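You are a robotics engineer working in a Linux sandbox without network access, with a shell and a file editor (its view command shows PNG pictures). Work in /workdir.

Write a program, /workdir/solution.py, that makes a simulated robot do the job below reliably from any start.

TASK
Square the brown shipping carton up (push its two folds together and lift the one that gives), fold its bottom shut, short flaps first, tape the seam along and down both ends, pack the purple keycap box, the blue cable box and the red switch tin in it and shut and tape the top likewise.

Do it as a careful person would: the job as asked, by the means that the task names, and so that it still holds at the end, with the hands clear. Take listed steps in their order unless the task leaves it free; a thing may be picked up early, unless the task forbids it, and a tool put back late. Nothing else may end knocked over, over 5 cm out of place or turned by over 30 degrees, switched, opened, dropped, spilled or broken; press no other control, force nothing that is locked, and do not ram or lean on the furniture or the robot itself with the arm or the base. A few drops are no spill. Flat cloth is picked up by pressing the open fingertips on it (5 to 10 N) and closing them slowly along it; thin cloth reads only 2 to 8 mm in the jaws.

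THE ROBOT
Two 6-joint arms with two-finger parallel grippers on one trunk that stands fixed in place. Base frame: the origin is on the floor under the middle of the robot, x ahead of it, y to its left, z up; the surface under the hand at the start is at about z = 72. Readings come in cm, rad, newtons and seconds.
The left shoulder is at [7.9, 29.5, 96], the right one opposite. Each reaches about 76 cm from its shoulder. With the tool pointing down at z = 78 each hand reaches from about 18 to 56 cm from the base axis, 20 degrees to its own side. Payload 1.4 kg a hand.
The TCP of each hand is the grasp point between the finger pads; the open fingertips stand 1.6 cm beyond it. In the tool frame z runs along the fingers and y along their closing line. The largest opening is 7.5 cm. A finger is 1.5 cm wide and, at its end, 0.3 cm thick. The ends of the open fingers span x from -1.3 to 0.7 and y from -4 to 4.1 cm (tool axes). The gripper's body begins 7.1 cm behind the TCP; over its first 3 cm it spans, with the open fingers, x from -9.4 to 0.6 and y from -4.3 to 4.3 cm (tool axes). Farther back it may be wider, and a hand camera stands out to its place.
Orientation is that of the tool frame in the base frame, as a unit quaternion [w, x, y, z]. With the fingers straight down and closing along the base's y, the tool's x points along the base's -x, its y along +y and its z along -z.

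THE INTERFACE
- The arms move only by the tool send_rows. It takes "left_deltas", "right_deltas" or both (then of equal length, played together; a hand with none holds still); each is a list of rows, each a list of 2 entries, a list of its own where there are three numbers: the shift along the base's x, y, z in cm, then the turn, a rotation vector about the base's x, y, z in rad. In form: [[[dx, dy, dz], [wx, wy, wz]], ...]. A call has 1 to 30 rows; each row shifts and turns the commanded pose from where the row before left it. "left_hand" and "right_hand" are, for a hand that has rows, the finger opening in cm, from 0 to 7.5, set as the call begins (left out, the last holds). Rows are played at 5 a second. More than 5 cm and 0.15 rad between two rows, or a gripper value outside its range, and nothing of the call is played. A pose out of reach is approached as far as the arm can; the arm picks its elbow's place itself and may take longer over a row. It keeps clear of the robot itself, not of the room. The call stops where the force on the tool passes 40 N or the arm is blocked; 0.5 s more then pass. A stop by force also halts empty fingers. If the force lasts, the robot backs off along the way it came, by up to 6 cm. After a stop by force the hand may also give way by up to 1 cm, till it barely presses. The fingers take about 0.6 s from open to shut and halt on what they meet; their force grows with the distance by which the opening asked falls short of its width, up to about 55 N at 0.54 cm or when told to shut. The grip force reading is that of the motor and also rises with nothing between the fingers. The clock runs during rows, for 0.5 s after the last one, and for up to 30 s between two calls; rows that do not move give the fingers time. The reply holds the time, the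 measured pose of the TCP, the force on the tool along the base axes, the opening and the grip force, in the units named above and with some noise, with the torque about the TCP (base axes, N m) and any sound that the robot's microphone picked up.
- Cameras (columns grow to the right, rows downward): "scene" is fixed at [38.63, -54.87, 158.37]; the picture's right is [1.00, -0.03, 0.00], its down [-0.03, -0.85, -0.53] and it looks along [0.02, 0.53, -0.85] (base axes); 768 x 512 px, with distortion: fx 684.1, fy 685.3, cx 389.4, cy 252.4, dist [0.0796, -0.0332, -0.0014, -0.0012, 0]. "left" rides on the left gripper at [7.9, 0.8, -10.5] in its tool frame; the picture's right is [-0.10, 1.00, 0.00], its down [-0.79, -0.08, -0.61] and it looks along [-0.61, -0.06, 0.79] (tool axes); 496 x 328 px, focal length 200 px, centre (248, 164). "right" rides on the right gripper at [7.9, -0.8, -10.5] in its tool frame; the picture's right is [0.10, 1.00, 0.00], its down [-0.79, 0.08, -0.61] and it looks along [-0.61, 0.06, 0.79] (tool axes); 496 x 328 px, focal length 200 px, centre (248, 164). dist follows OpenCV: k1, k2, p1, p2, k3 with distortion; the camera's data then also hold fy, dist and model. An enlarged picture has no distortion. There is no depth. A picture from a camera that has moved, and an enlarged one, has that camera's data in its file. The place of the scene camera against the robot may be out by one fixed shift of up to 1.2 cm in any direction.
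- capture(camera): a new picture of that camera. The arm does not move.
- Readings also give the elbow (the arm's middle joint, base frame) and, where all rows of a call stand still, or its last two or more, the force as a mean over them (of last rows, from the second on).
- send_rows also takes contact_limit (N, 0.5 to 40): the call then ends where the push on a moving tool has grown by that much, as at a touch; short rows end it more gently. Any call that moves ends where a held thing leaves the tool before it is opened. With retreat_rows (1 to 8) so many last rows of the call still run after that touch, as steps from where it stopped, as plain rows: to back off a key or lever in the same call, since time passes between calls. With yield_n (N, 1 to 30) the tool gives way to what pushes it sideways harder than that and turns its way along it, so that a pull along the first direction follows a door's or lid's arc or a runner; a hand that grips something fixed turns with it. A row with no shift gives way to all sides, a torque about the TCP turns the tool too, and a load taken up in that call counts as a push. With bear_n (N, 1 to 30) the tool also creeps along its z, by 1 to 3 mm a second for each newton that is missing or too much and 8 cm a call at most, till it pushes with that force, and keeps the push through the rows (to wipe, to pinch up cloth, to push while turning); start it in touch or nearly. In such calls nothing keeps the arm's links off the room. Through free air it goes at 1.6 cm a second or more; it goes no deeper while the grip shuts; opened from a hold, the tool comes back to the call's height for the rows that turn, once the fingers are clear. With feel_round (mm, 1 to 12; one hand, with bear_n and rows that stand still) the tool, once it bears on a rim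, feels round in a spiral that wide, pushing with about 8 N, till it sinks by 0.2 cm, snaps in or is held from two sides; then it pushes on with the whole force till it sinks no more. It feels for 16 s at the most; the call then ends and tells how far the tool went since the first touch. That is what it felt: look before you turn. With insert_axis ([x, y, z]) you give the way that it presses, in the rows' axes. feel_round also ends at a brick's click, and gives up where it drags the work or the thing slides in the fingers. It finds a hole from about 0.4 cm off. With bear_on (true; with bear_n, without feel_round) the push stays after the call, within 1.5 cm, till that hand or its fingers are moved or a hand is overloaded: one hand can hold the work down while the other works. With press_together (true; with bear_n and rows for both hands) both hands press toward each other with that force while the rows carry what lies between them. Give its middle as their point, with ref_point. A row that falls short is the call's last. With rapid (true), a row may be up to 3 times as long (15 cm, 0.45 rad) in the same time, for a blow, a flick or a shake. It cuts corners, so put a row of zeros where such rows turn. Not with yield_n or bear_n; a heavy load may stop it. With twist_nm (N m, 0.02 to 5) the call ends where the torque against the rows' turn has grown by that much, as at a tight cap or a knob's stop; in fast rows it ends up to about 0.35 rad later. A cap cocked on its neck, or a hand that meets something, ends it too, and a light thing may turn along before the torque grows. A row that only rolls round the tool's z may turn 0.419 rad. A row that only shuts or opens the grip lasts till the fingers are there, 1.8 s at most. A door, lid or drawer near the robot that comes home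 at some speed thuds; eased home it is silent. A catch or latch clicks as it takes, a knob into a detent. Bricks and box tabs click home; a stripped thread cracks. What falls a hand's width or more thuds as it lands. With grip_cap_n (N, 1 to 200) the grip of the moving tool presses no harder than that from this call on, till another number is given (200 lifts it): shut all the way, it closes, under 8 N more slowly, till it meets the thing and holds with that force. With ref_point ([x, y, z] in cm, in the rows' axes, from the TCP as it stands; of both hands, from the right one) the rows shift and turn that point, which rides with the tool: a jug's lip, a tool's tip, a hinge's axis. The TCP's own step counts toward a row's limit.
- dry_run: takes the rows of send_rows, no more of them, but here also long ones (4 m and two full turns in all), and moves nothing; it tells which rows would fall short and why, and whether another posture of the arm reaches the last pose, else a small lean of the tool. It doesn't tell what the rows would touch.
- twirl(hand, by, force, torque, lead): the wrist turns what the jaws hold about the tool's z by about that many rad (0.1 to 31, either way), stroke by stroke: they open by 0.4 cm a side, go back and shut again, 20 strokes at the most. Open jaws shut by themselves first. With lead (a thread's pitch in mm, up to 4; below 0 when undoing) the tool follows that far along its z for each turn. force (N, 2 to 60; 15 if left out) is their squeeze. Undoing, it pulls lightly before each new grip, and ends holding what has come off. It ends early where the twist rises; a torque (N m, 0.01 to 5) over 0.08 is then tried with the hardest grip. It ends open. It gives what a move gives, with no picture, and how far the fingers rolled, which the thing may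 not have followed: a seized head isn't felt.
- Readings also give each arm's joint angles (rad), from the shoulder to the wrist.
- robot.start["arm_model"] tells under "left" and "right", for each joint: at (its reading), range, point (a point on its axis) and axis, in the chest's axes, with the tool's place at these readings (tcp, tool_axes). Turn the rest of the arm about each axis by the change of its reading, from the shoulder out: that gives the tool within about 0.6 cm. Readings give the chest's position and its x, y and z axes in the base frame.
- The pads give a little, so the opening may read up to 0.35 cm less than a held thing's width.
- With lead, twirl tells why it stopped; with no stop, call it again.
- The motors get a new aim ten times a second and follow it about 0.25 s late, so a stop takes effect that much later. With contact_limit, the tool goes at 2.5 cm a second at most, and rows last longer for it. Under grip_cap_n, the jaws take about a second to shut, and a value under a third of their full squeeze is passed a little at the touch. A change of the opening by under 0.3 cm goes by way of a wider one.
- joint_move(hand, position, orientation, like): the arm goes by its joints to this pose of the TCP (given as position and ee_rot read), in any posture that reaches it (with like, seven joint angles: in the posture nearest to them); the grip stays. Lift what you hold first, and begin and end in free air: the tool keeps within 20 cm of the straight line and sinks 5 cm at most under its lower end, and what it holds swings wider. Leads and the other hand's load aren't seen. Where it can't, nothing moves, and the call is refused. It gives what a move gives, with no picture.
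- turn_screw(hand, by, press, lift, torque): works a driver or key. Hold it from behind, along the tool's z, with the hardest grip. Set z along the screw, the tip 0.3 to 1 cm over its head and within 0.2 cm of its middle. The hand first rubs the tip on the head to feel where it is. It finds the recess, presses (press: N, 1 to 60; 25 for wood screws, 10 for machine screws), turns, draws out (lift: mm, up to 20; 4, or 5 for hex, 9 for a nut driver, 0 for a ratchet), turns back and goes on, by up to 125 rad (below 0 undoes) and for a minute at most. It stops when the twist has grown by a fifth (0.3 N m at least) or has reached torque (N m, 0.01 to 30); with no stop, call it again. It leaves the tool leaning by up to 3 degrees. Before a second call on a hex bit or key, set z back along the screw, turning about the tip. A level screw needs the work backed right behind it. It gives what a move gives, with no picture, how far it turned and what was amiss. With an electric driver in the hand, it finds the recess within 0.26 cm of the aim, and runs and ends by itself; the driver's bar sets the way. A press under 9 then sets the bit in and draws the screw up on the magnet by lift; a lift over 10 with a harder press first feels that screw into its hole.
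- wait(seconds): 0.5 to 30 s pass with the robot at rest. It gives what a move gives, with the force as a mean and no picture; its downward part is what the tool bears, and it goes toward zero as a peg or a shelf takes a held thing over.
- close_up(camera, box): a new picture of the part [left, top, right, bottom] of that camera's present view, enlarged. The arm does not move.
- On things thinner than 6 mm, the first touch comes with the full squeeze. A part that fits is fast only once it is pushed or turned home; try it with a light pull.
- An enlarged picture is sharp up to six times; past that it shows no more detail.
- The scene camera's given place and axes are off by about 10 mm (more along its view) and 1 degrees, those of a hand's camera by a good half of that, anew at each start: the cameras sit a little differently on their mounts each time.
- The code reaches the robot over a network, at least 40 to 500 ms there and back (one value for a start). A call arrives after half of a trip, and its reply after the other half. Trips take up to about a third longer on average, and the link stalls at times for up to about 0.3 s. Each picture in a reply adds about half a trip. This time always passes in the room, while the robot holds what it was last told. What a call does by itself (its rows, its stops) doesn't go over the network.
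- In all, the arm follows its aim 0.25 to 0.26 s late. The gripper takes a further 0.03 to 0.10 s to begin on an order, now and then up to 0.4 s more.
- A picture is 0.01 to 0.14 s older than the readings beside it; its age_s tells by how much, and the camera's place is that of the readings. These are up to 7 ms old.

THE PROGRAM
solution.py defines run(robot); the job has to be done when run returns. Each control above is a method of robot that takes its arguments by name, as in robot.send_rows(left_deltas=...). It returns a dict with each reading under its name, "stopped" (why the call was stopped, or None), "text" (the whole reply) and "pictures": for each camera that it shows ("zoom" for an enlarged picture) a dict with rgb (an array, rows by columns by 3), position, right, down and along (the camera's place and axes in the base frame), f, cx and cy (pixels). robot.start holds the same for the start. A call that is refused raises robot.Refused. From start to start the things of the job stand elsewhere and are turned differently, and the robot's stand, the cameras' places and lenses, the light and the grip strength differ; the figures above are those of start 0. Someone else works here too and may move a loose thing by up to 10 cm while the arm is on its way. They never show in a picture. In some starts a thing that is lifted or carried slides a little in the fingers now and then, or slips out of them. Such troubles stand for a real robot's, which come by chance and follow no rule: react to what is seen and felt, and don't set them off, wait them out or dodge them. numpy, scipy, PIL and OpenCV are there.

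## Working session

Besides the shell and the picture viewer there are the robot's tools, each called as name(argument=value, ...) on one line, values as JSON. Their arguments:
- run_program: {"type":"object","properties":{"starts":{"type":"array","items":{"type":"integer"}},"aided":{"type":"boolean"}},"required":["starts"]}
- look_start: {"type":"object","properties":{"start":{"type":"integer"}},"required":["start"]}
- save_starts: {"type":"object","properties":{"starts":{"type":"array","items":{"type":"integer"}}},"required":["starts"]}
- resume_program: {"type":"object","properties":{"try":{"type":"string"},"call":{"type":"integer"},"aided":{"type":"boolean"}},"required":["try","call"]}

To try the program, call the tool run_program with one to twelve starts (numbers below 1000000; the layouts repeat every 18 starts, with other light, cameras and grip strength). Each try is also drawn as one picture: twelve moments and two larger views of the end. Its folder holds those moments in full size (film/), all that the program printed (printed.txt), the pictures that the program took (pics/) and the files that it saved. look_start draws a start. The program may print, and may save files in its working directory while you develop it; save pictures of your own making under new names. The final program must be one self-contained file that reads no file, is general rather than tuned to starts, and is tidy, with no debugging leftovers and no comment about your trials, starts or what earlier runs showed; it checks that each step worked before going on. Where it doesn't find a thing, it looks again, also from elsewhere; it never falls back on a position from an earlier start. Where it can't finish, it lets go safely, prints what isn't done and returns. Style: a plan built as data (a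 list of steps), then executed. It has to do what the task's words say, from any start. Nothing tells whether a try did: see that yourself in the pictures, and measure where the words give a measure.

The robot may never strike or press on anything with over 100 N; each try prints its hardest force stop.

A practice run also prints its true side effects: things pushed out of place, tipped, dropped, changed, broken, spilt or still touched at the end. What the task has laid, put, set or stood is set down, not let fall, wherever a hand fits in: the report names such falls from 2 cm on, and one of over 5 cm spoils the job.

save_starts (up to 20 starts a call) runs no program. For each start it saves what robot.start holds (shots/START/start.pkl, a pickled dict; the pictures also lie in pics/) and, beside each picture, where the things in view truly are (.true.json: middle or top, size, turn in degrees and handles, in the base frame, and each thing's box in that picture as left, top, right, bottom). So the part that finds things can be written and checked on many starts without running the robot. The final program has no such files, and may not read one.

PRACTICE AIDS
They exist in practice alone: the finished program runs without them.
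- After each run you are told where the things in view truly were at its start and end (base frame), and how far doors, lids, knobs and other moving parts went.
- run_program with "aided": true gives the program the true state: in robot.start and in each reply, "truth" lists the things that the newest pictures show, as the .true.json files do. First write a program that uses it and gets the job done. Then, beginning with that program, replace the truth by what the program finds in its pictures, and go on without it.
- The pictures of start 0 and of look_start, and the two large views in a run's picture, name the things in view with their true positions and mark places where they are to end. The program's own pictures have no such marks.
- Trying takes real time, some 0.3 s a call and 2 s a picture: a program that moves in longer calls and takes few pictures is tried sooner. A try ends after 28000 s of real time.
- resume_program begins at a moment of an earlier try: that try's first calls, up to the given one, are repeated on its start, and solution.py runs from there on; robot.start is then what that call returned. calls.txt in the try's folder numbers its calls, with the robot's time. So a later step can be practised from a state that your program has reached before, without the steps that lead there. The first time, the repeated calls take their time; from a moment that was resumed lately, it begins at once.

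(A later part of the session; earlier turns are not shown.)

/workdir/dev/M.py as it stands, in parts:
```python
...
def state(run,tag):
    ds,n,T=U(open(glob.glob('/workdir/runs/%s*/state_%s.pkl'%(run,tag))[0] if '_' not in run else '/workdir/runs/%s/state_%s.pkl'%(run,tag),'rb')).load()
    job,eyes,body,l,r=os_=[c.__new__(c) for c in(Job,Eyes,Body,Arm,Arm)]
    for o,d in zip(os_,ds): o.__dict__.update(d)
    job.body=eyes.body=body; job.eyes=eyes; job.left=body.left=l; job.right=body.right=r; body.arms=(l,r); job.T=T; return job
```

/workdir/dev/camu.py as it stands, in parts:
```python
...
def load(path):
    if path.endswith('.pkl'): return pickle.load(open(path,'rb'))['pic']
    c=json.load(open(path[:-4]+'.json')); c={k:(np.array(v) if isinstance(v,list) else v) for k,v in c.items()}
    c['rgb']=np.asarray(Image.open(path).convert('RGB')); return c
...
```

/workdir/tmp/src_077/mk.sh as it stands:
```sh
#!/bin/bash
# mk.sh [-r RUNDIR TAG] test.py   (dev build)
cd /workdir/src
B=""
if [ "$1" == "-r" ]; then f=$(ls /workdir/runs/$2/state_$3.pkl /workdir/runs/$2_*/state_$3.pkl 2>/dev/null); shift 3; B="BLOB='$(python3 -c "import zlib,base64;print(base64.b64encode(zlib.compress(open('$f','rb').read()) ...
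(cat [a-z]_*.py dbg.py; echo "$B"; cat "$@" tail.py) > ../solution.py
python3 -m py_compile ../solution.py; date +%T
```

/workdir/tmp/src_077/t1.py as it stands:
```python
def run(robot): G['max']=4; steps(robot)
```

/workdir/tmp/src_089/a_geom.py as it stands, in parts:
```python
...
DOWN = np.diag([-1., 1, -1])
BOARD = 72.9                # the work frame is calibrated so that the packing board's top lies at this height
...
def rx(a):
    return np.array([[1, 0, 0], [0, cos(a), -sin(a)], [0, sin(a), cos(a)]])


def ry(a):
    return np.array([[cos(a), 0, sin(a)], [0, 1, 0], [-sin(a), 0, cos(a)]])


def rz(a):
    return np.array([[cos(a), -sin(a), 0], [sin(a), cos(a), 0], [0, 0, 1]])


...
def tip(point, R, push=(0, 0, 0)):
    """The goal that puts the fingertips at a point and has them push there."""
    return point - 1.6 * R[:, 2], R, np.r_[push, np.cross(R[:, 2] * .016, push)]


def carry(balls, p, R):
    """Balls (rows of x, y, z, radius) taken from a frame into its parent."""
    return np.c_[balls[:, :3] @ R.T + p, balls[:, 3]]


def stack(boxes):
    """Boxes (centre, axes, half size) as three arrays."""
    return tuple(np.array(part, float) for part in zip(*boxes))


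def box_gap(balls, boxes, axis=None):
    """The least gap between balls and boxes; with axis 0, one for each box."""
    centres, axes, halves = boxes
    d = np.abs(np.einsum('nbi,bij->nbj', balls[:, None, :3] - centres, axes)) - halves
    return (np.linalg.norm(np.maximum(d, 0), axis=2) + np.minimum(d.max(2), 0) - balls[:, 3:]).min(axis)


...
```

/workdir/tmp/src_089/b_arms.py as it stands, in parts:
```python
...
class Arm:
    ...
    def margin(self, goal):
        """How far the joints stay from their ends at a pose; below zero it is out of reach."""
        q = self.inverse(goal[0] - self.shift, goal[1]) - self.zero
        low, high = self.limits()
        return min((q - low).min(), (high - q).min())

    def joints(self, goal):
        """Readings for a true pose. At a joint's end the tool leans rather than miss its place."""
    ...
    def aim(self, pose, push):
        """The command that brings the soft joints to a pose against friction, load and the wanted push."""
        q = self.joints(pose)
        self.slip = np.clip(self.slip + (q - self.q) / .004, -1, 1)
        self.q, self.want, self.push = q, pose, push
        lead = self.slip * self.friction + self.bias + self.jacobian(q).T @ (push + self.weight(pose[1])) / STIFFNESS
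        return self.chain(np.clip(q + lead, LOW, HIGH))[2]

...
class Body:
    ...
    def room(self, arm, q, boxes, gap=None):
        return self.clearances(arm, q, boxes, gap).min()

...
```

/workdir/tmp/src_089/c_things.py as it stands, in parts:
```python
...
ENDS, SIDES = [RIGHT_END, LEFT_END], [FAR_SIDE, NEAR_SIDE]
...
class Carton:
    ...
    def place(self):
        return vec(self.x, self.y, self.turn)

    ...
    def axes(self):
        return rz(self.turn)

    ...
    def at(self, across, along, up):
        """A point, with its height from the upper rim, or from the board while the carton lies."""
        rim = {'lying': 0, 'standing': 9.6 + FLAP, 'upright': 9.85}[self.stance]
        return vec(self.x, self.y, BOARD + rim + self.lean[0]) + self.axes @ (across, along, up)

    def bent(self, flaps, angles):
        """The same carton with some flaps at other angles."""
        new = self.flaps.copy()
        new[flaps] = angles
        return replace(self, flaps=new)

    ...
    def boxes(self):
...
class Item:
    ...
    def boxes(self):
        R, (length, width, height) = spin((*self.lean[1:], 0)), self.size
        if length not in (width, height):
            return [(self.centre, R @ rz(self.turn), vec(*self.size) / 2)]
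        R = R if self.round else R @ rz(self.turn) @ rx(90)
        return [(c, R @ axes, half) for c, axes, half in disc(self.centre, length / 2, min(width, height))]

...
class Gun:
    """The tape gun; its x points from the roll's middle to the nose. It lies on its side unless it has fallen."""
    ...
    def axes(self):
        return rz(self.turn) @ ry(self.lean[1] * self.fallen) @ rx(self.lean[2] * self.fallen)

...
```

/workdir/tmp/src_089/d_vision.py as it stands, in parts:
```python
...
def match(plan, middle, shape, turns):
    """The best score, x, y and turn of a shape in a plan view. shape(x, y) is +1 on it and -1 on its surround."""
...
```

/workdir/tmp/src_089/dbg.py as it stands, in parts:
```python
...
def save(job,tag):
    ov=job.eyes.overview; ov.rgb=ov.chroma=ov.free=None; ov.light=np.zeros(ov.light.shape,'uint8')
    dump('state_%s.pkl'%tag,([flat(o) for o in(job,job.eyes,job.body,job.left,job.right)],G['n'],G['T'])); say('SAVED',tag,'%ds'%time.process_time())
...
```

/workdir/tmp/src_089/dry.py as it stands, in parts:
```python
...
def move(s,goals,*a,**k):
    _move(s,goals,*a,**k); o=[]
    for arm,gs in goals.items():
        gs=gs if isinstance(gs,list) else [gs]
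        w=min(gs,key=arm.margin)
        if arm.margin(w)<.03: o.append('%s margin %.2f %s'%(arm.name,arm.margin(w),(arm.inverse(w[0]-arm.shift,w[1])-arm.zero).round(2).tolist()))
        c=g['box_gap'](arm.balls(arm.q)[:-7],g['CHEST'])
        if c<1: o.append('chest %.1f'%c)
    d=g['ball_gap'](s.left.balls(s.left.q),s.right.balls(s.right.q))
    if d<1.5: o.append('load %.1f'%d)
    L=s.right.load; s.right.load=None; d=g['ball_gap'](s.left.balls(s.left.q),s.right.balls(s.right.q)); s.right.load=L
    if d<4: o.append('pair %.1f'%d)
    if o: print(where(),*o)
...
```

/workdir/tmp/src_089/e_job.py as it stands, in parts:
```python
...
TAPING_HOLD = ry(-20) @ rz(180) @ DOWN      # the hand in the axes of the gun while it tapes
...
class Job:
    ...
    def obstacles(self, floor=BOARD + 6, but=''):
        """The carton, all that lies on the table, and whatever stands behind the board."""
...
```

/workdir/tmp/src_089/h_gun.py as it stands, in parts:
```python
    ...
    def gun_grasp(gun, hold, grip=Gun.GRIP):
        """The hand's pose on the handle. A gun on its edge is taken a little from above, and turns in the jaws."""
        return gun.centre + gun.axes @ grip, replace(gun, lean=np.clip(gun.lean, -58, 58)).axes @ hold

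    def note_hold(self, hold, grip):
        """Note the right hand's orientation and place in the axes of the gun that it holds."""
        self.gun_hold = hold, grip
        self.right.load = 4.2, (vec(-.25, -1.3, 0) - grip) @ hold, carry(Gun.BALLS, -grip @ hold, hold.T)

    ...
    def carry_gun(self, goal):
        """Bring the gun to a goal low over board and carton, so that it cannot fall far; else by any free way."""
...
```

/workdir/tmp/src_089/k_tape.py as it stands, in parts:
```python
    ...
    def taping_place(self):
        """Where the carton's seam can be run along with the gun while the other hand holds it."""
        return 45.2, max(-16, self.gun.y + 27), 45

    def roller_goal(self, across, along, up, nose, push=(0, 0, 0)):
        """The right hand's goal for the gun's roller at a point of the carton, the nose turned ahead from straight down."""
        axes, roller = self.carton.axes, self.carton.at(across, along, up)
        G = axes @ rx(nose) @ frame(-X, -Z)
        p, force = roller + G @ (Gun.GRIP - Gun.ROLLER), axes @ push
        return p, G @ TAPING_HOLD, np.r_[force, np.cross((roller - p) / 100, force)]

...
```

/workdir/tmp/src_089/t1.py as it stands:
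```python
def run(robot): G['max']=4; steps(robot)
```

View /workdir/tmp/s.png

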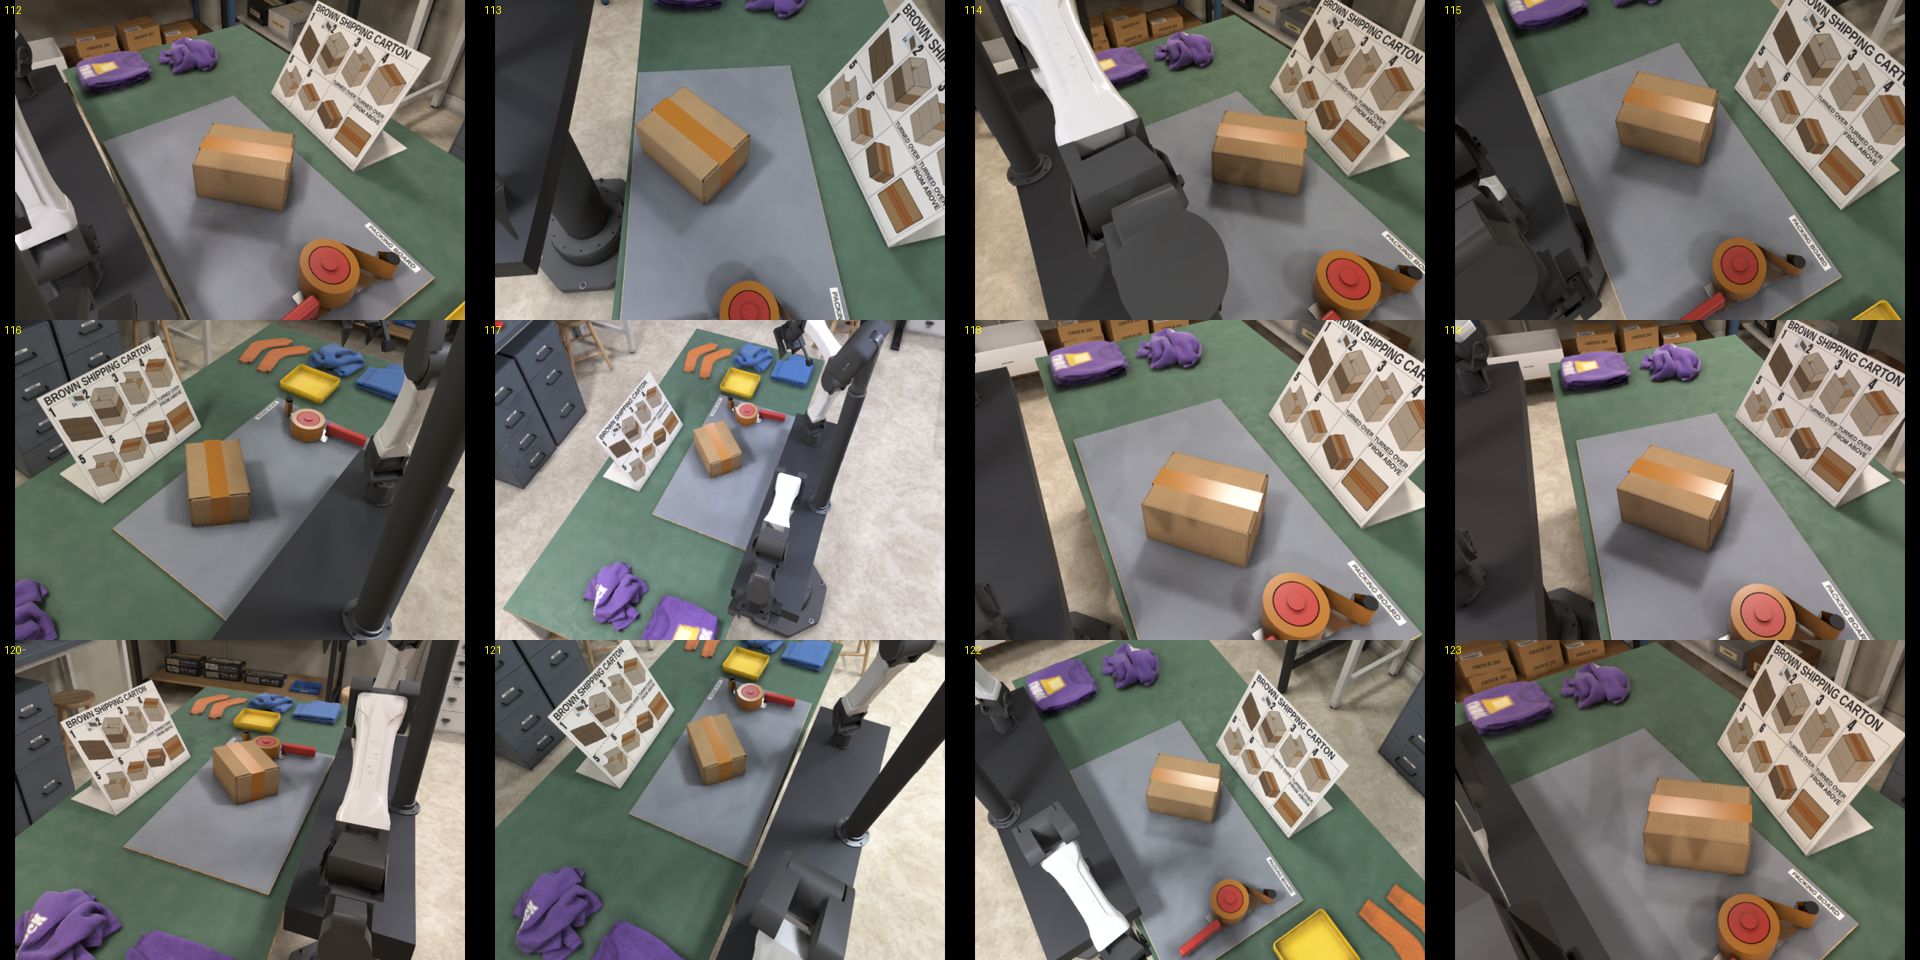

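View /workdir/tmp/s2.png

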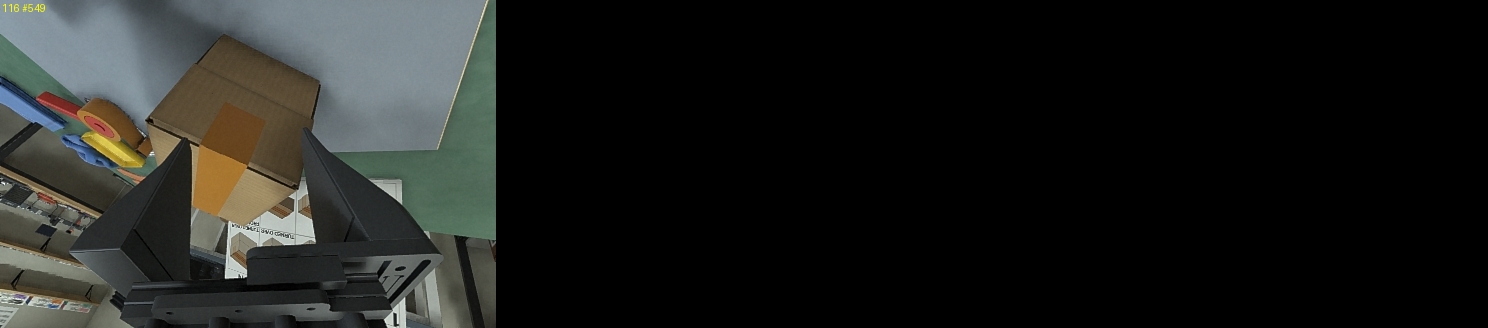

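```bash
cd /workdir; cat > dev/checks.py <<'E'
import sys,glob,json,os,numpy as np
from PIL import Image,ImageDraw
run=sys.argv[1]; mode=sys.argv[2]
def pics(d,cam,ok):
    out=[]
    for f in sorted(glob.glob(d+'/pics/*_%s.json'%cam),key=lambda f:int(os.path.basename(f).split('_')[0])):
        j=json.load(open(f)); n=int(os.path.basename(f).split('_')[0])
        if n>250 and ok(np.array(j['position']),np.array(j['along'])) and not any(os.path.exists(d+'/pics/%03d_zoom.png'%(n-k)) for k in((1,) if cam=='left' else (1,2))): out.append((n,f[:-4]+'png',j))
    return out
rows=[]
for d in sorted(glob.glob('runs/%s_*'%run)):
    L=pics(d,'left',lambda p,a:np.hypot(p[0]-27,p[1]-5)<8 and p[2]<106 and a@(.525,-.525,-.669)>.9)
    R=pics(d,'right',lambda p,a:np.hypot(p[0]-53.4,p[1]+39)<8 and a@(0,.816,-.577)>.9)
    if mode=='fail':
        if len(L)>2: rows+=[(d[-3:],p) for p in sorted(L[:-2]+[r for r in R if r[0]<L[-2][0]])]
        continue
    I=pics(d,'left',lambda p,a:p[2]>106 and abs(p[1])<12 and a[2]<-.7)
    rows+=[(d[-3:],p) for p in ([l for l in L if l[0]<I[-1][0]][-1],[l for l in R if l[0]<I[-1][0]][-1],I[-1],L[-1],R[-1])]
C,W,H=(4,400,265) if mode=='fail' else (10,200,180)
S=Image.new('RGB',(C*W,-(-len(rows)//C)*H))
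for i,(s,(n,f,j)) in enumerate(rows):
    im=Image.open(f).convert('RGB')
    im=(im if mode=='fail' else im.crop((118,10,378,244))).resize((W,H))
    ImageDraw.Draw(im).text((2,2),'%s #%d'%(s,n),fill='yellow'); S.paste(im,(i%C*W,i//C*H))
S.save('tmp/s.png' if mode!='fail' else 'tmp/s2.png')
E
python3 dev/checks.py 090 ok && python3 dev/checks.py 090 fail && echo fine
```

```text
Traceback (most recent call last):
  File "/workdir/dev/checks.py", line 18, in <module>
    rows+=[(d[-3:],p) for p in ([l for l in L if l[0]<I[-1][0]][-1],[l for l in R if l[0]<I[-1][0]][-1],I[-1],L[-1],R[-1])]
                                                      ~^^^^
IndexError: list index out of range
```

```bash
cd /workdir; python3 - <<'E'
import glob,json,os
d='runs/090_start113'
for f in sorted(glob.glob(d+'/pics/*t.json')):
    n=int(os.path.basename(f).split('_')[0]); j=json.load(open(f))
    if n>340 and not any(os.path.exists(d+'/pics/%03d_zoom.png'%(n-k)) for k in(1,2)): print(os.path.basename(f),j['position'],j['along'])
E
grep -n "SIGHT\b.*=\|LENS.*=" src/d_vision.py | head -3
```

```text
366_right.json [53.44, -39.4, 96.31] [0.7189, 0.6474, 0.2535]
421_left.json [25.97, 3.05, 102.33] [0.7162, -0.565, -0.4097]
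424_right.json [55.43, -40.47, 99.49] [-0.2265, 0.6828, -0.6947]
485_left.json [28.48, 8.77, 109.53] [0.4821, -0.4969, -0.7216]
511_left.json [28.58, 8.71, 109.33] [0.481, -0.4945, -0.7239]
539_left.json [28.31, 8.75, 109.37] [0.4766, -0.4929, -0.7279]
676_right.json [53.06, -39.16, 88.4] [0.7243, 0.6405, 0.2553]
734_right.json [53.28, -40.21, 91.65] [-0.155, 0.9324, -0.3266]
291:    SIGHT = vec(-.38, 0, .925)                      # a hand camera's free line of sight, in the tool frame
292:    LENS = vec(7.9, 0, -10.5)
```

```bash
cd /workdir; python3 - <<'E'
s=open('dev/checks.py').read()
s=s.replace("p[2]>106 and abs(p[1])<12 and a[2]<-.7","p[2]>105.5 and np.hypot(p[0]-28.5,p[1]-8.7)<7 and a[2]<-.6").replace("p[2]<106 and a@(.525,-.525,-.669)>.9","p[2]<105.5 and a@(.525,-.525,-.669)>.85").replace("a@(0,.816,-.577)>.9","a@(0,.816,-.577)>.85")
open('dev/checks.py','w').write(s)
E
python3 dev/checks.py 090 ok && python3 dev/checks.py 090 fail && echo fine
```

```text
fine
```

View /workdir/tmp/s.png

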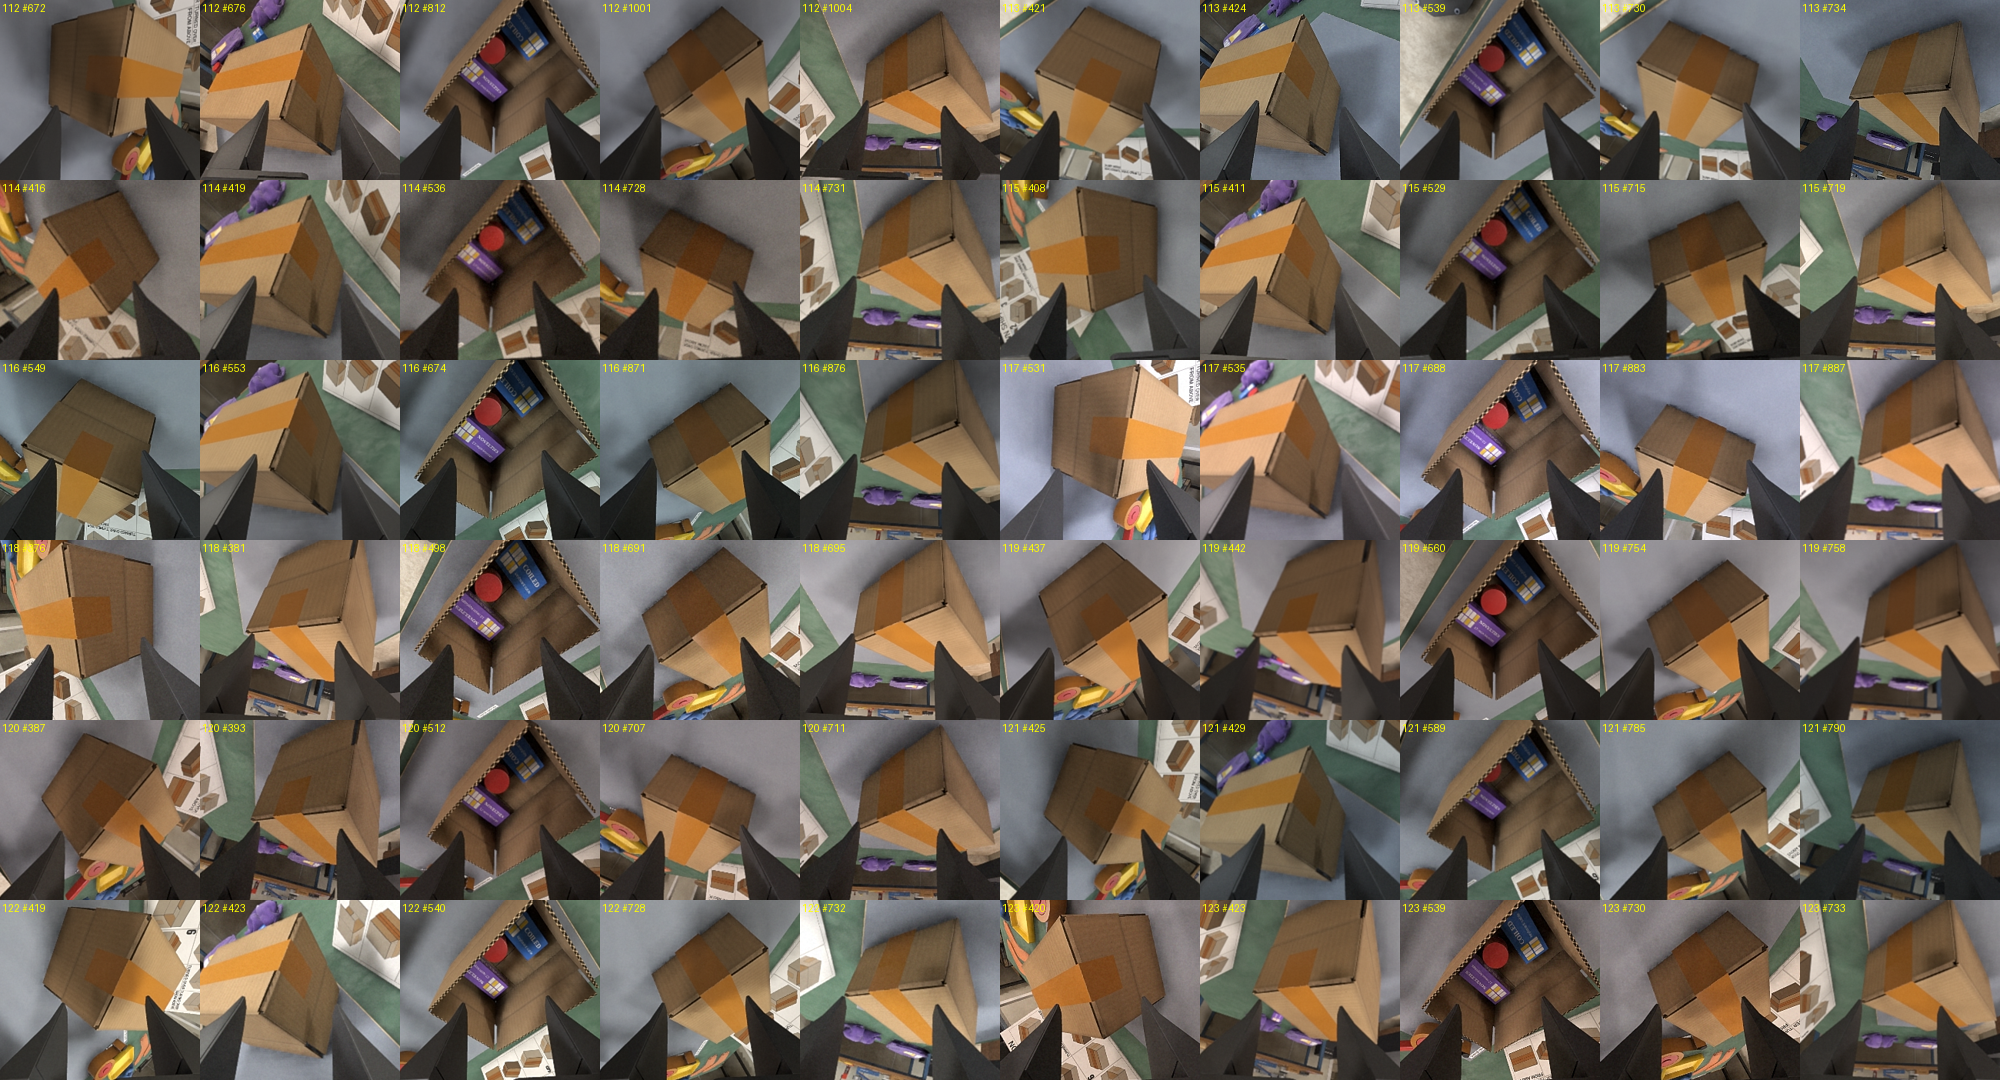

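View /workdir/tmp/s2.png

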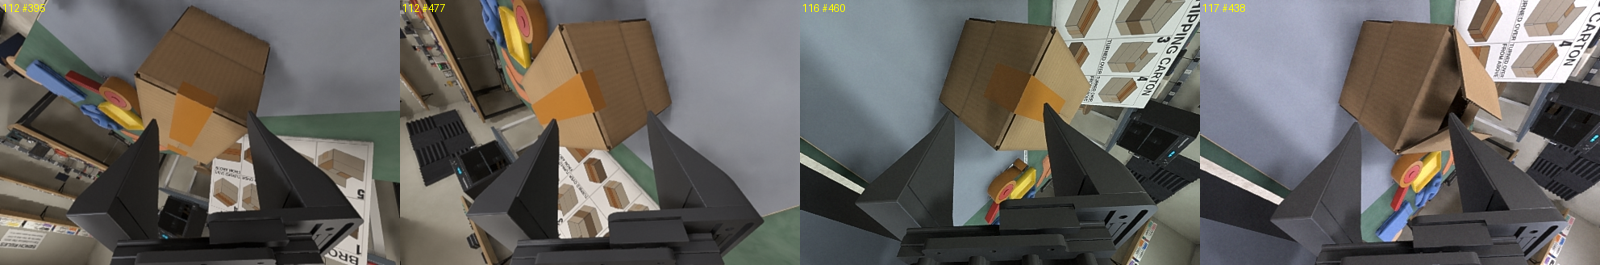

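```bash
cd /workdir; grep -l "strip does not" runs/*/printed.txt | tr '\n' ' '; echo; diff tmp/src_077/k_tape.py src/k_tape.py | cut -c1-150 | head -40; python3 - <<'E'
import glob,re
for f in sorted(glob.glob('runs/089*/log.txt'))+sorted(glob.glob('runs/077*/log.txt')):
    L=open(f).read().split('\n'); out=[]
    for i,l in enumerate(L):
        if re.match(r'#\d+ -14.0 -6.3 15',l):
            rows=[m for m in L[i:i+20] if re.match(r'#\d+ -?[\d.]+ -?[\d.]+ 15 \[',m)]
            g=lambda k:re.findall(r'\[([^\]]*)\]',rows[k])
            out.append(''.join('R' if 'rip' in m else 'S' if 'snap' in m else '.' for m in rows).ljust(20)+' '.join(g(1)[0].split()[1:])+' F'+''.join(g(k)[1].replace('-',' -').split()[1] for k in(1,2,3,4)))
    print(f[5:8],f[14:17],' | '.join(out))
E
```

```text
runs/062_start39/printed.txt runs/062_start40/printed.txt runs/062_start41/printed.txt runs/062_start42/printed.txt runs/062_start46/printed.txt runs/066_start57/printed.txt runs/089_start241/printed.txt runs/090_start112/printed.txt runs/090_start116/printed.txt runs/090_start117/printed.txt 
45c45
<         self.body.move({self.right: self.right.by(Z * 10)}, step=1.5)
---
>         self.body.move({self.right: self.right.by(Z * 1.5)}, step=1.5)
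60c60,62
<         self.go(right, self.roller_goal(0, -15.5, -6.3, 15))
---
>         self.carry_gun(self.roller_goal(0, -15.5, -6.3, 15))
>         if self.gun_has_slid():
>             raise Trouble('the tape gun has slid in the fingers')
75a78,81
>         if up < -.3:
>             roll(wall - 3, 1, 15)
>             roll(wall - 6, 5, -25)
>             raise Trouble('the roller did not get onto the top')
126c132,133
<         pixels = picture.project(np.array([[carton.at(across, along * arm.sign, up) for across in (0, -5.3, 5.3)] for along, up in line]))
---
>         points = [[carton.at(across, along * arm.sign, up) for across in (0, -5.3, 5.3)] for along, up in line]
>         pixels = picture.project(np.array(points))
089 240 ...RR.....RRRRRRR   -11.6 -6.9 F5.5.5.5. | .RRR.R...R.RRRRR    -11.5 -6.8 F5.6.5.5.
089 241 ..................  -11.8 -7.4 F6.5.5.5. | ...RRR.R....RRR.RR  -11.8 -7.4 F6.5.5.6. | .RRRR.R......RRRRRR -11.7 -7.9 F6.6.6.5.
089 242 ...RRR....R.RRRRR   -11.5 -7.2 F5.6.6.6. | .RRRR......RRRRRRR  -11.6 -7.1 F6.6.6.5.
089 243 ...RR....R.RRRRR    -11.7 -6.7 F6.6.6.6. | .RRRR....R.RRRRR    -11.6 -6.7 F6.6.6.6.
089 244 ..RRR....RRRRRRR    -11.8 -6.4 F6.6.6.6. | .RRRRR....RRRRRR    -11.9 -6.7 F6.6.6.6.
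089 245 ...RR....RRRRRRR    -11.6 -6.7 F6.6.6.6. | .RRRR.....RRRRRRR   -11.6 -6.4 F6.6.6.6.
089 246 ..RRR....RRRRRRR    -12.6 -7.1 F6.6.6.6. | .RRRR....RRRRRRR    -12.4 -6.7 F6.5.5.5.
089 247 ...RR....RRRRRRR    -12.1 -6.8 F6.6.5.6. | .RRRR......RRRRRRR  -12. -7. F6.6.6.6.
089 248 ...RRR.....RRRRRRR  -12.3 -7. F6.6.5.5. | .RRRRR......RRRRRRR -12.3 -7.4 F6.5.6.6.
089 249 ...RR....R.RRRRR    -11.7 -6.4 F6.6.6.6. | .RRRR....R.RRRRR    -11.7 -6.7 F6.6.6.6.
089 250 ...RR....RRRRRRR    -12.3 -7.1 F6.6.6.6. | .R.RRR.....RRRRRRR  -12.2 -7.1 F6.6.6.6.
089 251 ...RRR....RRRRRR    -12.1 -7. F6.5.5.6. | .RRRR......RRRRRRR  -11.8 -7. F6.5.5.5.
077 212 ...RRR.....RRRRRRR  -12.1 -7.2 F5.5.5.5. | .R.RRR......RRRRRRR -11.9 -7.3 F5.5.5.5. | .RRRR.R....RRRRRR   -11.8 -5.8 F5.5.5.5.
077 213 ..RRR.....RRRRRRR   -11.4 -6.7 F5.6.5.5. | .RRRRR.....RRRRRR   -11.6 -6.7 F6.6.6.6.
077 214 ..RRRR....RRRRRR    -12.5 -6.8 F6.6.6.6. | .RRR.R....RRRRRRR   -12.4 -6.9 F6.5.5.5.
077 215 ..RRR....RRRRRRR    -12. -6.9 F6.6.6.6. | .RRR.R.....R.RRRRR  -11.9 -7.8 F5.5.5.5.
077 216 ...RR.R...RRRRRR    -12.3 -7. F6.5.5.6. | .RRRR.R....RRRRRR   -12. -6.9 F6.6.6.6.
077 217 ...RR....R.RRRRR    -12.1 -7. F6.6.6.6. | .RRRR.....RRRRRRR   -12.1 -6.7 F6.6.6.6.
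077 219 ...RR.....R.RRRRR   -11.6 -7. F6.6.6.6. | .RRRR.....RRRRRRR   -11.7 -6.9 F6.6.6.6.
077 220 ...RR....R.RRRRRR   -12.6 -7.2 F6.5.6.6.
077 221 ...RRR....R.RRRRR   -12.2 -6.8 F6.6.6.6. | .RRR.R....RRRRRRR   -12. -6.7 F6.6.6.6.
077 225 ...RR....R.RRRRR    -11.2 -7. F6.6.6.6. | .R.RRR....R.RRR.R   -11.4 -6.8 F6.6.6.6.
077 227 ...RR....RRRRRRR    -11.8 -7. F5.5.5.5. | .R.R.R........R...  -12.6 -3.4 F6.5.5.5.
077 230 ...RR....RRRRRRR    -12. -6.5 F6.5.5.5. | .RRRRR....RRRRRR    -11.8 -6.5 F6.6.6.5.
```

```bash
cd /workdir; for d in runs/089*; do echo ${d: -3} $(grep -hE '^#[0-9]+ hold' $d/log.txt | cut -d' ' -f3- | tr '\n' '|') $(grep -hE 'low way' $d/log.txt | head -1| cut -d' ' -f4-); done; sed -n 100,112p runs/089_start241/log.txt | cut -c1-160; python3 - <<'E'
import glob,json,os,numpy as np
from PIL import Image,ImageDraw
ims=[]
for d in ['089_start241','090_start112','090_start116','090_start117','090_start113']:
    for f in sorted(glob.glob('runs/%s/pics/*_right.json'%d),key=lambda f:int(os.path.basename(f).split('_')[0])):
        j=json.load(open(f))
        if np.dot(j['along'],(.72,.645,.254))>.98 and abs(j['position'][2]-96.3)<3 and j['position'][1]<-35: ims.append((d[-3:]+' '+os.path.basename(f),f[:-4]+'png'))
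W,H=320,240
S=Image.new('RGB',(6*W,-(-len(ims)//6)*H))
for i,(t,f) in enumerate(ims):
    im=Image.open(f).convert('RGB').crop((88,0,408,240)); ImageDraw.Draw(im).text((2,2),t,fill='yellow'); S.paste(im,(i%6*W,i//6*H))
S.save('tmp/s.png')
E
```

```text
240 0.0 -4|0.0 0| None
241 0.0 0|-0.4 0|0.4 8| None
242 0.0 -4|0.0 0| None
243 0.4 4|0.0 0| [8, 8, 9, 10, 12, 12, 13, 14, 15, 16, 18, 19, 20, 22]
244 -0.4 0|-0.4 0| [8, 8, 9, 10, 10, 12, 13, 14, 15, 16, 18, 19, 20, 22]
245 0.4 4|0.4 0| None
246 -0.4 -4|-0.4 0| None
247 0.0 0|0.0 0| None
248 0.8 4|0.4 4| None
249 0.0 0|0.4 4| [8, 8, 9, 10, 10, 12, 13, 14, 15, 16, 31, 33, 36, 36]
250 0.0 -8|0.0 -4| None
251 0.0 0|0.0 -4| [8, 8, 9, 10, 10, 12, 13, 14, 15, 16, 18, 19, 20, 24]
#319 SAVED 11 16s
#319 STEP 12 tape the bottom
#322 see [45.2 -8.2 85.3] 6 w92 [88. 43. 87. 45.] 0.93 283 T [45.1 -8.2 85.3] 7 t90 w92 b 88 43 88 44 t 0 0 0 1
#327 see [45.1 -8.4 85.3] 6 w93 [88. 43. 87. 46.] 0.84 189 T [45.1 -8.2 85.3] 7 t90 w92 b 88 43 88 44 t 0 0? 0 1
#334 see [ 46.  -16.6  85.4] 45 w89 [88. 43. 87. 43.] 0.89 204 T [ 45.9 -16.5  85.3] 45 t90 w90 b 86 43 86 43 t 0 0 0 1
#348 see [ 45.9 -16.4  85.3] 45 w90 [85. 43. 85. 42.] 0.88 266 T [ 45.8 -16.4  85.3] 45 t90 w90 b 86 43 86 43 t 0? 0? 0 1
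#352 4 [-0.2  6.8  3.2] [ 0.3  0.3 -2.8] T [ 45.9 -16.4  85.3] 45 t90 w90 b 87 52 87 52 t 0? 0 0 0
#353 2 [-0.   7.   1.1] [ 0.7 -0.4 -9.5] T [ 45.9 -16.4  85.3] 45 t90 w90 b 88 68 88 76 t 0? 0 0 0
#354 0.8 [0.  7.  0.1] [  1.   -0.7 -13.2] T [ 45.9 -16.4  85.3] 45 t90 w90 b 90 80 90 90 t 0? 0 0 0
#355 0.3 [-0.5  6.9 -0.1] [  1.7  -0.5 -11.3] T [ 46.2 -16.1  85.3] 45 t90 w90 b 90 87 90 90 t 0? 4 0 -2
#355 low way None
#358 hold 0.0 0
#359 -14.0 -6.3 15 [ -0.2 -13.1  -7.3] [-1. -1.  2.]
```

View /workdir/tmp/s.png

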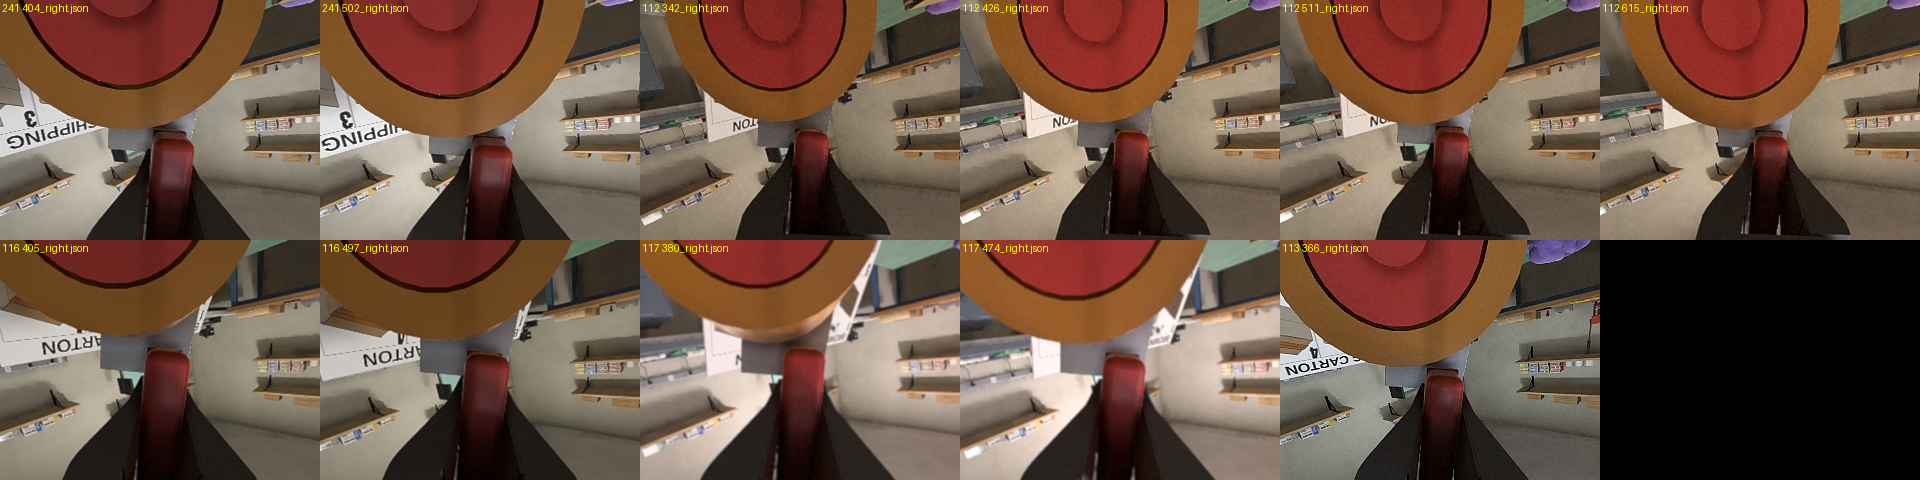

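```bash
cd /workdir; ls runs/089_start241 | grep -E 'mid|held|end|tape|fail418|c41' | head -16 | tr '\n' ' '; ls runs/090_start117/pics | grep png | sed -n '/^380/,/^474/p' | tr '\n' ' '; ls runs/090_start112/pics | grep png | sed -n '/^342/,/^426/p' | tr '\n' ' ';  ls runs/090_start116/pics | grep png | sed -n '/^405/,/^497/p' | tr '\n' ' '; cat dev/sh.py
```

```text
v005_tape.jpg v006_tape.jpg v093_mid.jpg v094_mid.jpg v095_mid.jpg v096_held.jpg v097_held.jpg v098_end.jpg v099_end.jpg v100_c415.jpg v101_tape.jpg v102_fail418.jpg v103_fail418.jpg v104_fail418.jpg v113_mid.jpg v114_mid.jpg 380_right.png 434_zoom.png 438_left.png 443_zoom.png 446_left.png 449_zoom.png 450_right.png 451_zoom.png 453_zoom.png 454_right.png 464_zoom.png 465_left.png 474_right.png 342_right.png 392_zoom.png 395_left.png 399_zoom.png 401_left.png 403_zoom.png 404_zoom.png 406_zoom.png 407_right.png 416_zoom.png 417_left.png 426_right.png 405_right.png 457_zoom.png 460_left.png 465_zoom.png 469_left.png 472_zoom.png 473_right.png 474_zoom.png 476_zoom.png 477_right.png 487_zoom.png 488_left.png 497_right.png import sys,glob
from PIL import Image, ImageDraw
cols,W=int(sys.argv[1]),int(sys.argv[2]); H=W*2//3
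fs=[f for a in sys.argv[3:] for f in sorted(glob.glob('/workdir/runs/'+a))]
S=Image.new('RGB',(W*cols,H*((len(fs)+cols-1)//cols)))
for i,f in enumerate(fs):
    im=Image.open(f).convert('RGB').resize((W,H)); ImageDraw.Draw(im).text((4,4),f.split('start')[-1],fill=(255,255,0))
    S.paste(im,((i%cols)*W,(i//cols)*H))
S.save('/workdir/tmp/s.png'); print(len(fs))
```

```bash
cd /workdir; python3 dev/sh.py 4 480 '089_start241/v093*' '089_start241/v102*' '089_start241/v113*' '090_start117/pics/434_zoom.png' '090_start112/pics/392_zoom.png' '090_start112/pics/401_left.png' '090_start116/pics/457_zoom.png' '090_start116/pics/469_left.png'
```

```text
8
```

View /workdir/tmp/s.png

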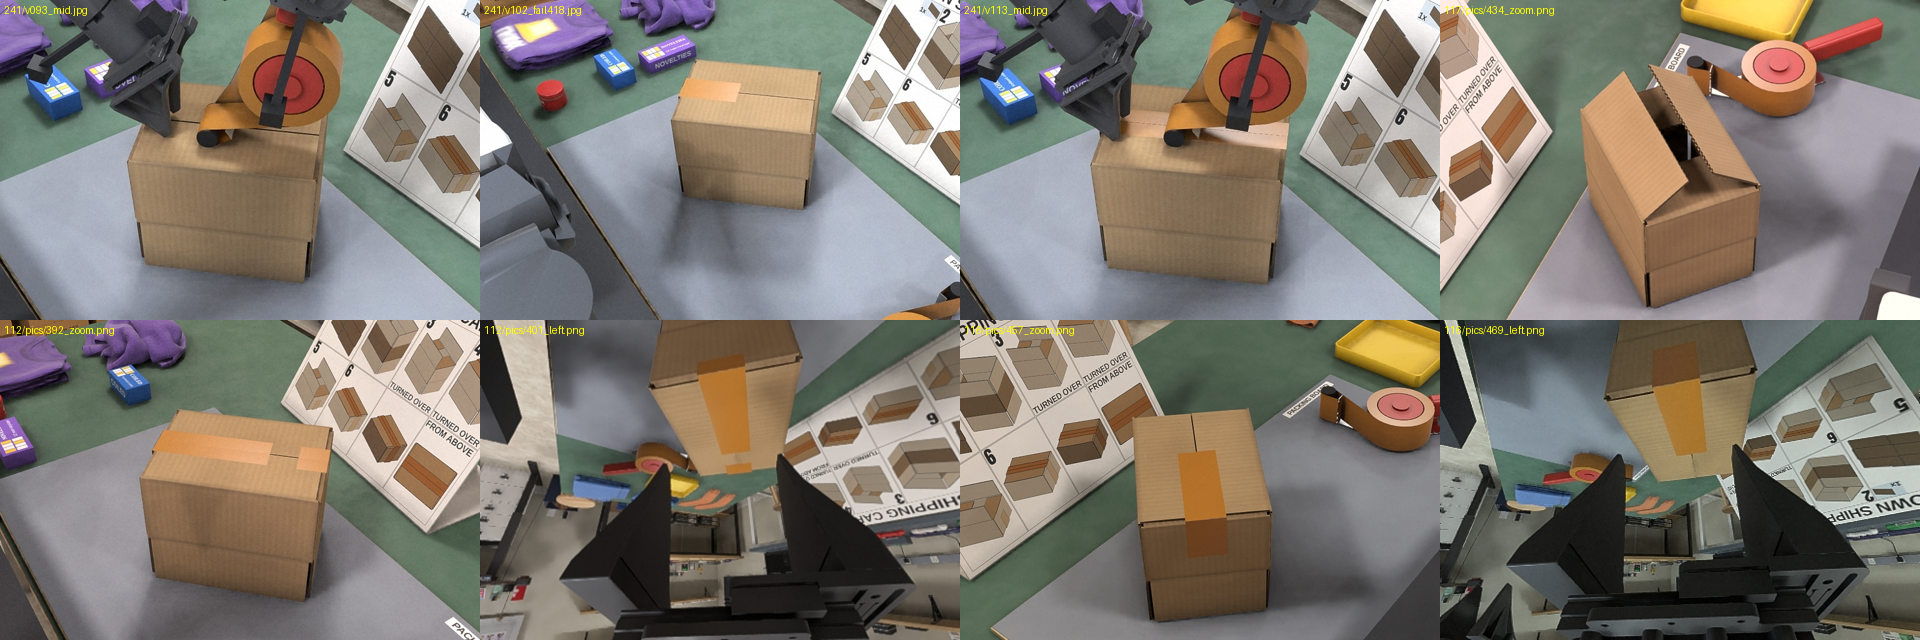

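```bash
cd /workdir/src; ./mk.sh t1.py; cd ..; sed -n '/^class Gun/,/^def gun_shape/p' src/c_things.py | head -60; cat > /tmp/q.py <<'E'
import sys,glob; sys.path.insert(0,'dev')
from M import *
import M
for d in sorted(glob.glob('runs/089*')):
  for tag in 11,21:
    job=state(d[5:],tag); r,l=job.right,job.left
    x,y,t=job.taping_place(); c=job.carton=replace(job.carton,x=x+.7,y=y-.4,turn=t).bent(ENDS+SIDES,90)
    l.want=tip(c.at(0,6.5,.3),c.axes@ry(-5)@rx(-40)@rz(-90)@DOWN)[:2]; l.read=l.q=l.joints(l.want); l.gap=4
    p,R=job.gun_grasp(job.gun,TAPING_HOLD); r.want=(p+Z*4,R); r.read=r.q=r.joints(r.want); r.gap=2.1; job.note_hold(TAPING_HOLD,Gun.GRIP)
    qs=[]; aim=r.aim
    r.aim=lambda pose,push:(aim(pose,push),qs.append(r.q))[0]; job.body.play=lambda *a,**k:None
    goal=job.roller_goal(0,-15.5,-6.3,15)
    import io,contextlib; s=io.StringIO()
    with contextlib.redirect_stdout(s): job.carry_gun(goal)
    B=[carry(r.load[2],*r.place(q)) for q in qs]
    print(d[-3:],tag,'None' in s.getvalue(),len(qs),'low %.1f'%(min((b[:,2]-b[:,3]).min() for b in B)-BOARD),'carton %.1f'%min(box_gap(b,stack(c.boxes())) for b in B),'margin %.2f'%r.margin(goal),'room %.1f'%job.body.room(r,r.joints(goal),job.obstacles(BOARD+2,Gun.name)),end=' | ' if tag==11 else '\n')
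E
python3 /tmp/q.py
```

```text
17:00:14
class Gun:
    """The tape gun; its x points from the roll's middle to the nose. It lies on its side unless it has fallen."""
    x: float
    y: float
    turn: float
    lean: np.ndarray = field(default_factory=lambda: np.zeros(3))
    fallen: bool = False
    name, tone = 'tape gun', 'red'
    ROLLER, GRIP = vec(10.1, -5.88, 0), vec(-8.25, -2.58, -.3)
    BALLS = np.array([(3 * cos(a), 3 * sin(a), 0, 3) for a in range(0, 360, 45)]
                     + [(x, -2.6, 0, 1.8) for x in (-7, -10, -13, -15, -17)]
                     + [(x, y, z, 1.3) for x, y in ((10.8, -5.9), (8.8, -3.8), (6.8, -2.8)) for z in (-1.7, 1.7)])

    @property
    def centre(self):
        return vec(self.x, self.y, BOARD + 2.9 + self.lean[0])

    @property
    def axes(self):
        return rz(self.turn) @ ry(self.lean[1] * self.fallen) @ rx(self.lean[2] * self.fallen)

    def near(self, other, distance, angle):
        return norm(self.centre - other.centre) < distance and abs(wrap(self.turn - other.turn)) < angle and not self.fallen

    def boxes(self):
        """Its red parts: the hub's face and the handle."""
        parts = disc(Z * 2.4, 3.8, .1) + [((-12.1, -2.58, 0), np.eye(3), (6.5, 1.1, 1.5))]
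        return [(self.centre + self.axes @ middle, self.axes @ R, half) for middle, R, half in parts]

    def bulk(self):
        return [(self.centre + self.axes @ middle, self.axes, half) for middle, half in (
            ((0, 0, 0), (5.5, 5.5, 2.9)), ((-12.1, -2.58, 0), (6.5, 1.1, 1.5)), ((8.8, -4.2, 0), (3.3, 3, 2.9)))]


def board_rim(x, y, turn):
    """Points round the packing board's top."""
    corners = vec((-22, -38, 0), (22, -38, 0), (22, 38, 0), (-22, 38, 0), (-22, -38, 0))
    rim = [np.linspace(a, b, int(norm(b - a) / 2), endpoint=False) for a, b in zip(corners, corners[1:])]
    return np.vstack(rim) @ rz(turn).T + (x, y, BOARD)


240 11 True 15 low 6.4 carton 3.1 margin 0.45 room 2.1 | 240 21 False 34 low 1.6 carton 1.8 margin 0.51 room -1.0
241 11 True 18 low 6.3 carton 3.1 margin 0.46 room 3.1 | 241 21 False 32 low 1.6 carton 1.9 margin 0.46 room -0.4
242 11 True 15 low 5.5 carton 2.1 margin 0.42 room 1.8 | 242 21 False 33 low 1.4 carton 2.0 margin 0.47 room -1.4
243 11 False 31 low 4.4 carton 2.5 margin 0.38 room 3.1 | 243 21 False 30 low 1.5 carton 2.3 margin 0.49 room -0.5
244 11 False 31 low 4.5 carton 2.5 margin 0.42 room 3.1 | 244 21 False 30 low 1.5 carton 2.2 margin 0.48 room -0.5
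245 11 True 16 low 6.7 carton 3.1 margin 0.47 room 3.1 | 245 21 False 34 low 1.5 carton 1.8 margin 0.47 room -0.5
246 11 True 18 low 5.9 carton 3.1 margin 0.37 room 3.1 | 246 21 False 31 low 1.5 carton 1.9 margin 0.46 room -0.5
247 11 True 16 low 6.8 carton 3.1 margin 0.31 room 3.1 | 247 21 False 33 low 1.3 carton 2.0 margin 0.49 room -0.7
248 11 True 15 low 6.7 carton 3.2 margin 0.18 room 2.2 | 248 21 False 33 low 1.6 carton 1.8 margin 0.40 room -0.9
249 11 False 34 low 4.4 carton 1.7 margin 0.51 room 2.2 | 249 21 False 31 low 1.6 carton 2.2 margin 0.51 room -0.8
250 11 False 35 low 4.4 carton 2.1 margin 0.48 room 2.4 | 250 21 False 34 low 1.4 carton 1.8 margin 0.49 room -0.8
251 11 False 31 low 4.4 carton 2.2 margin 0.35 room 1.9 | 251 21 False 32 low 1.5 carton 2.0 margin 0.47 room -1.3
```

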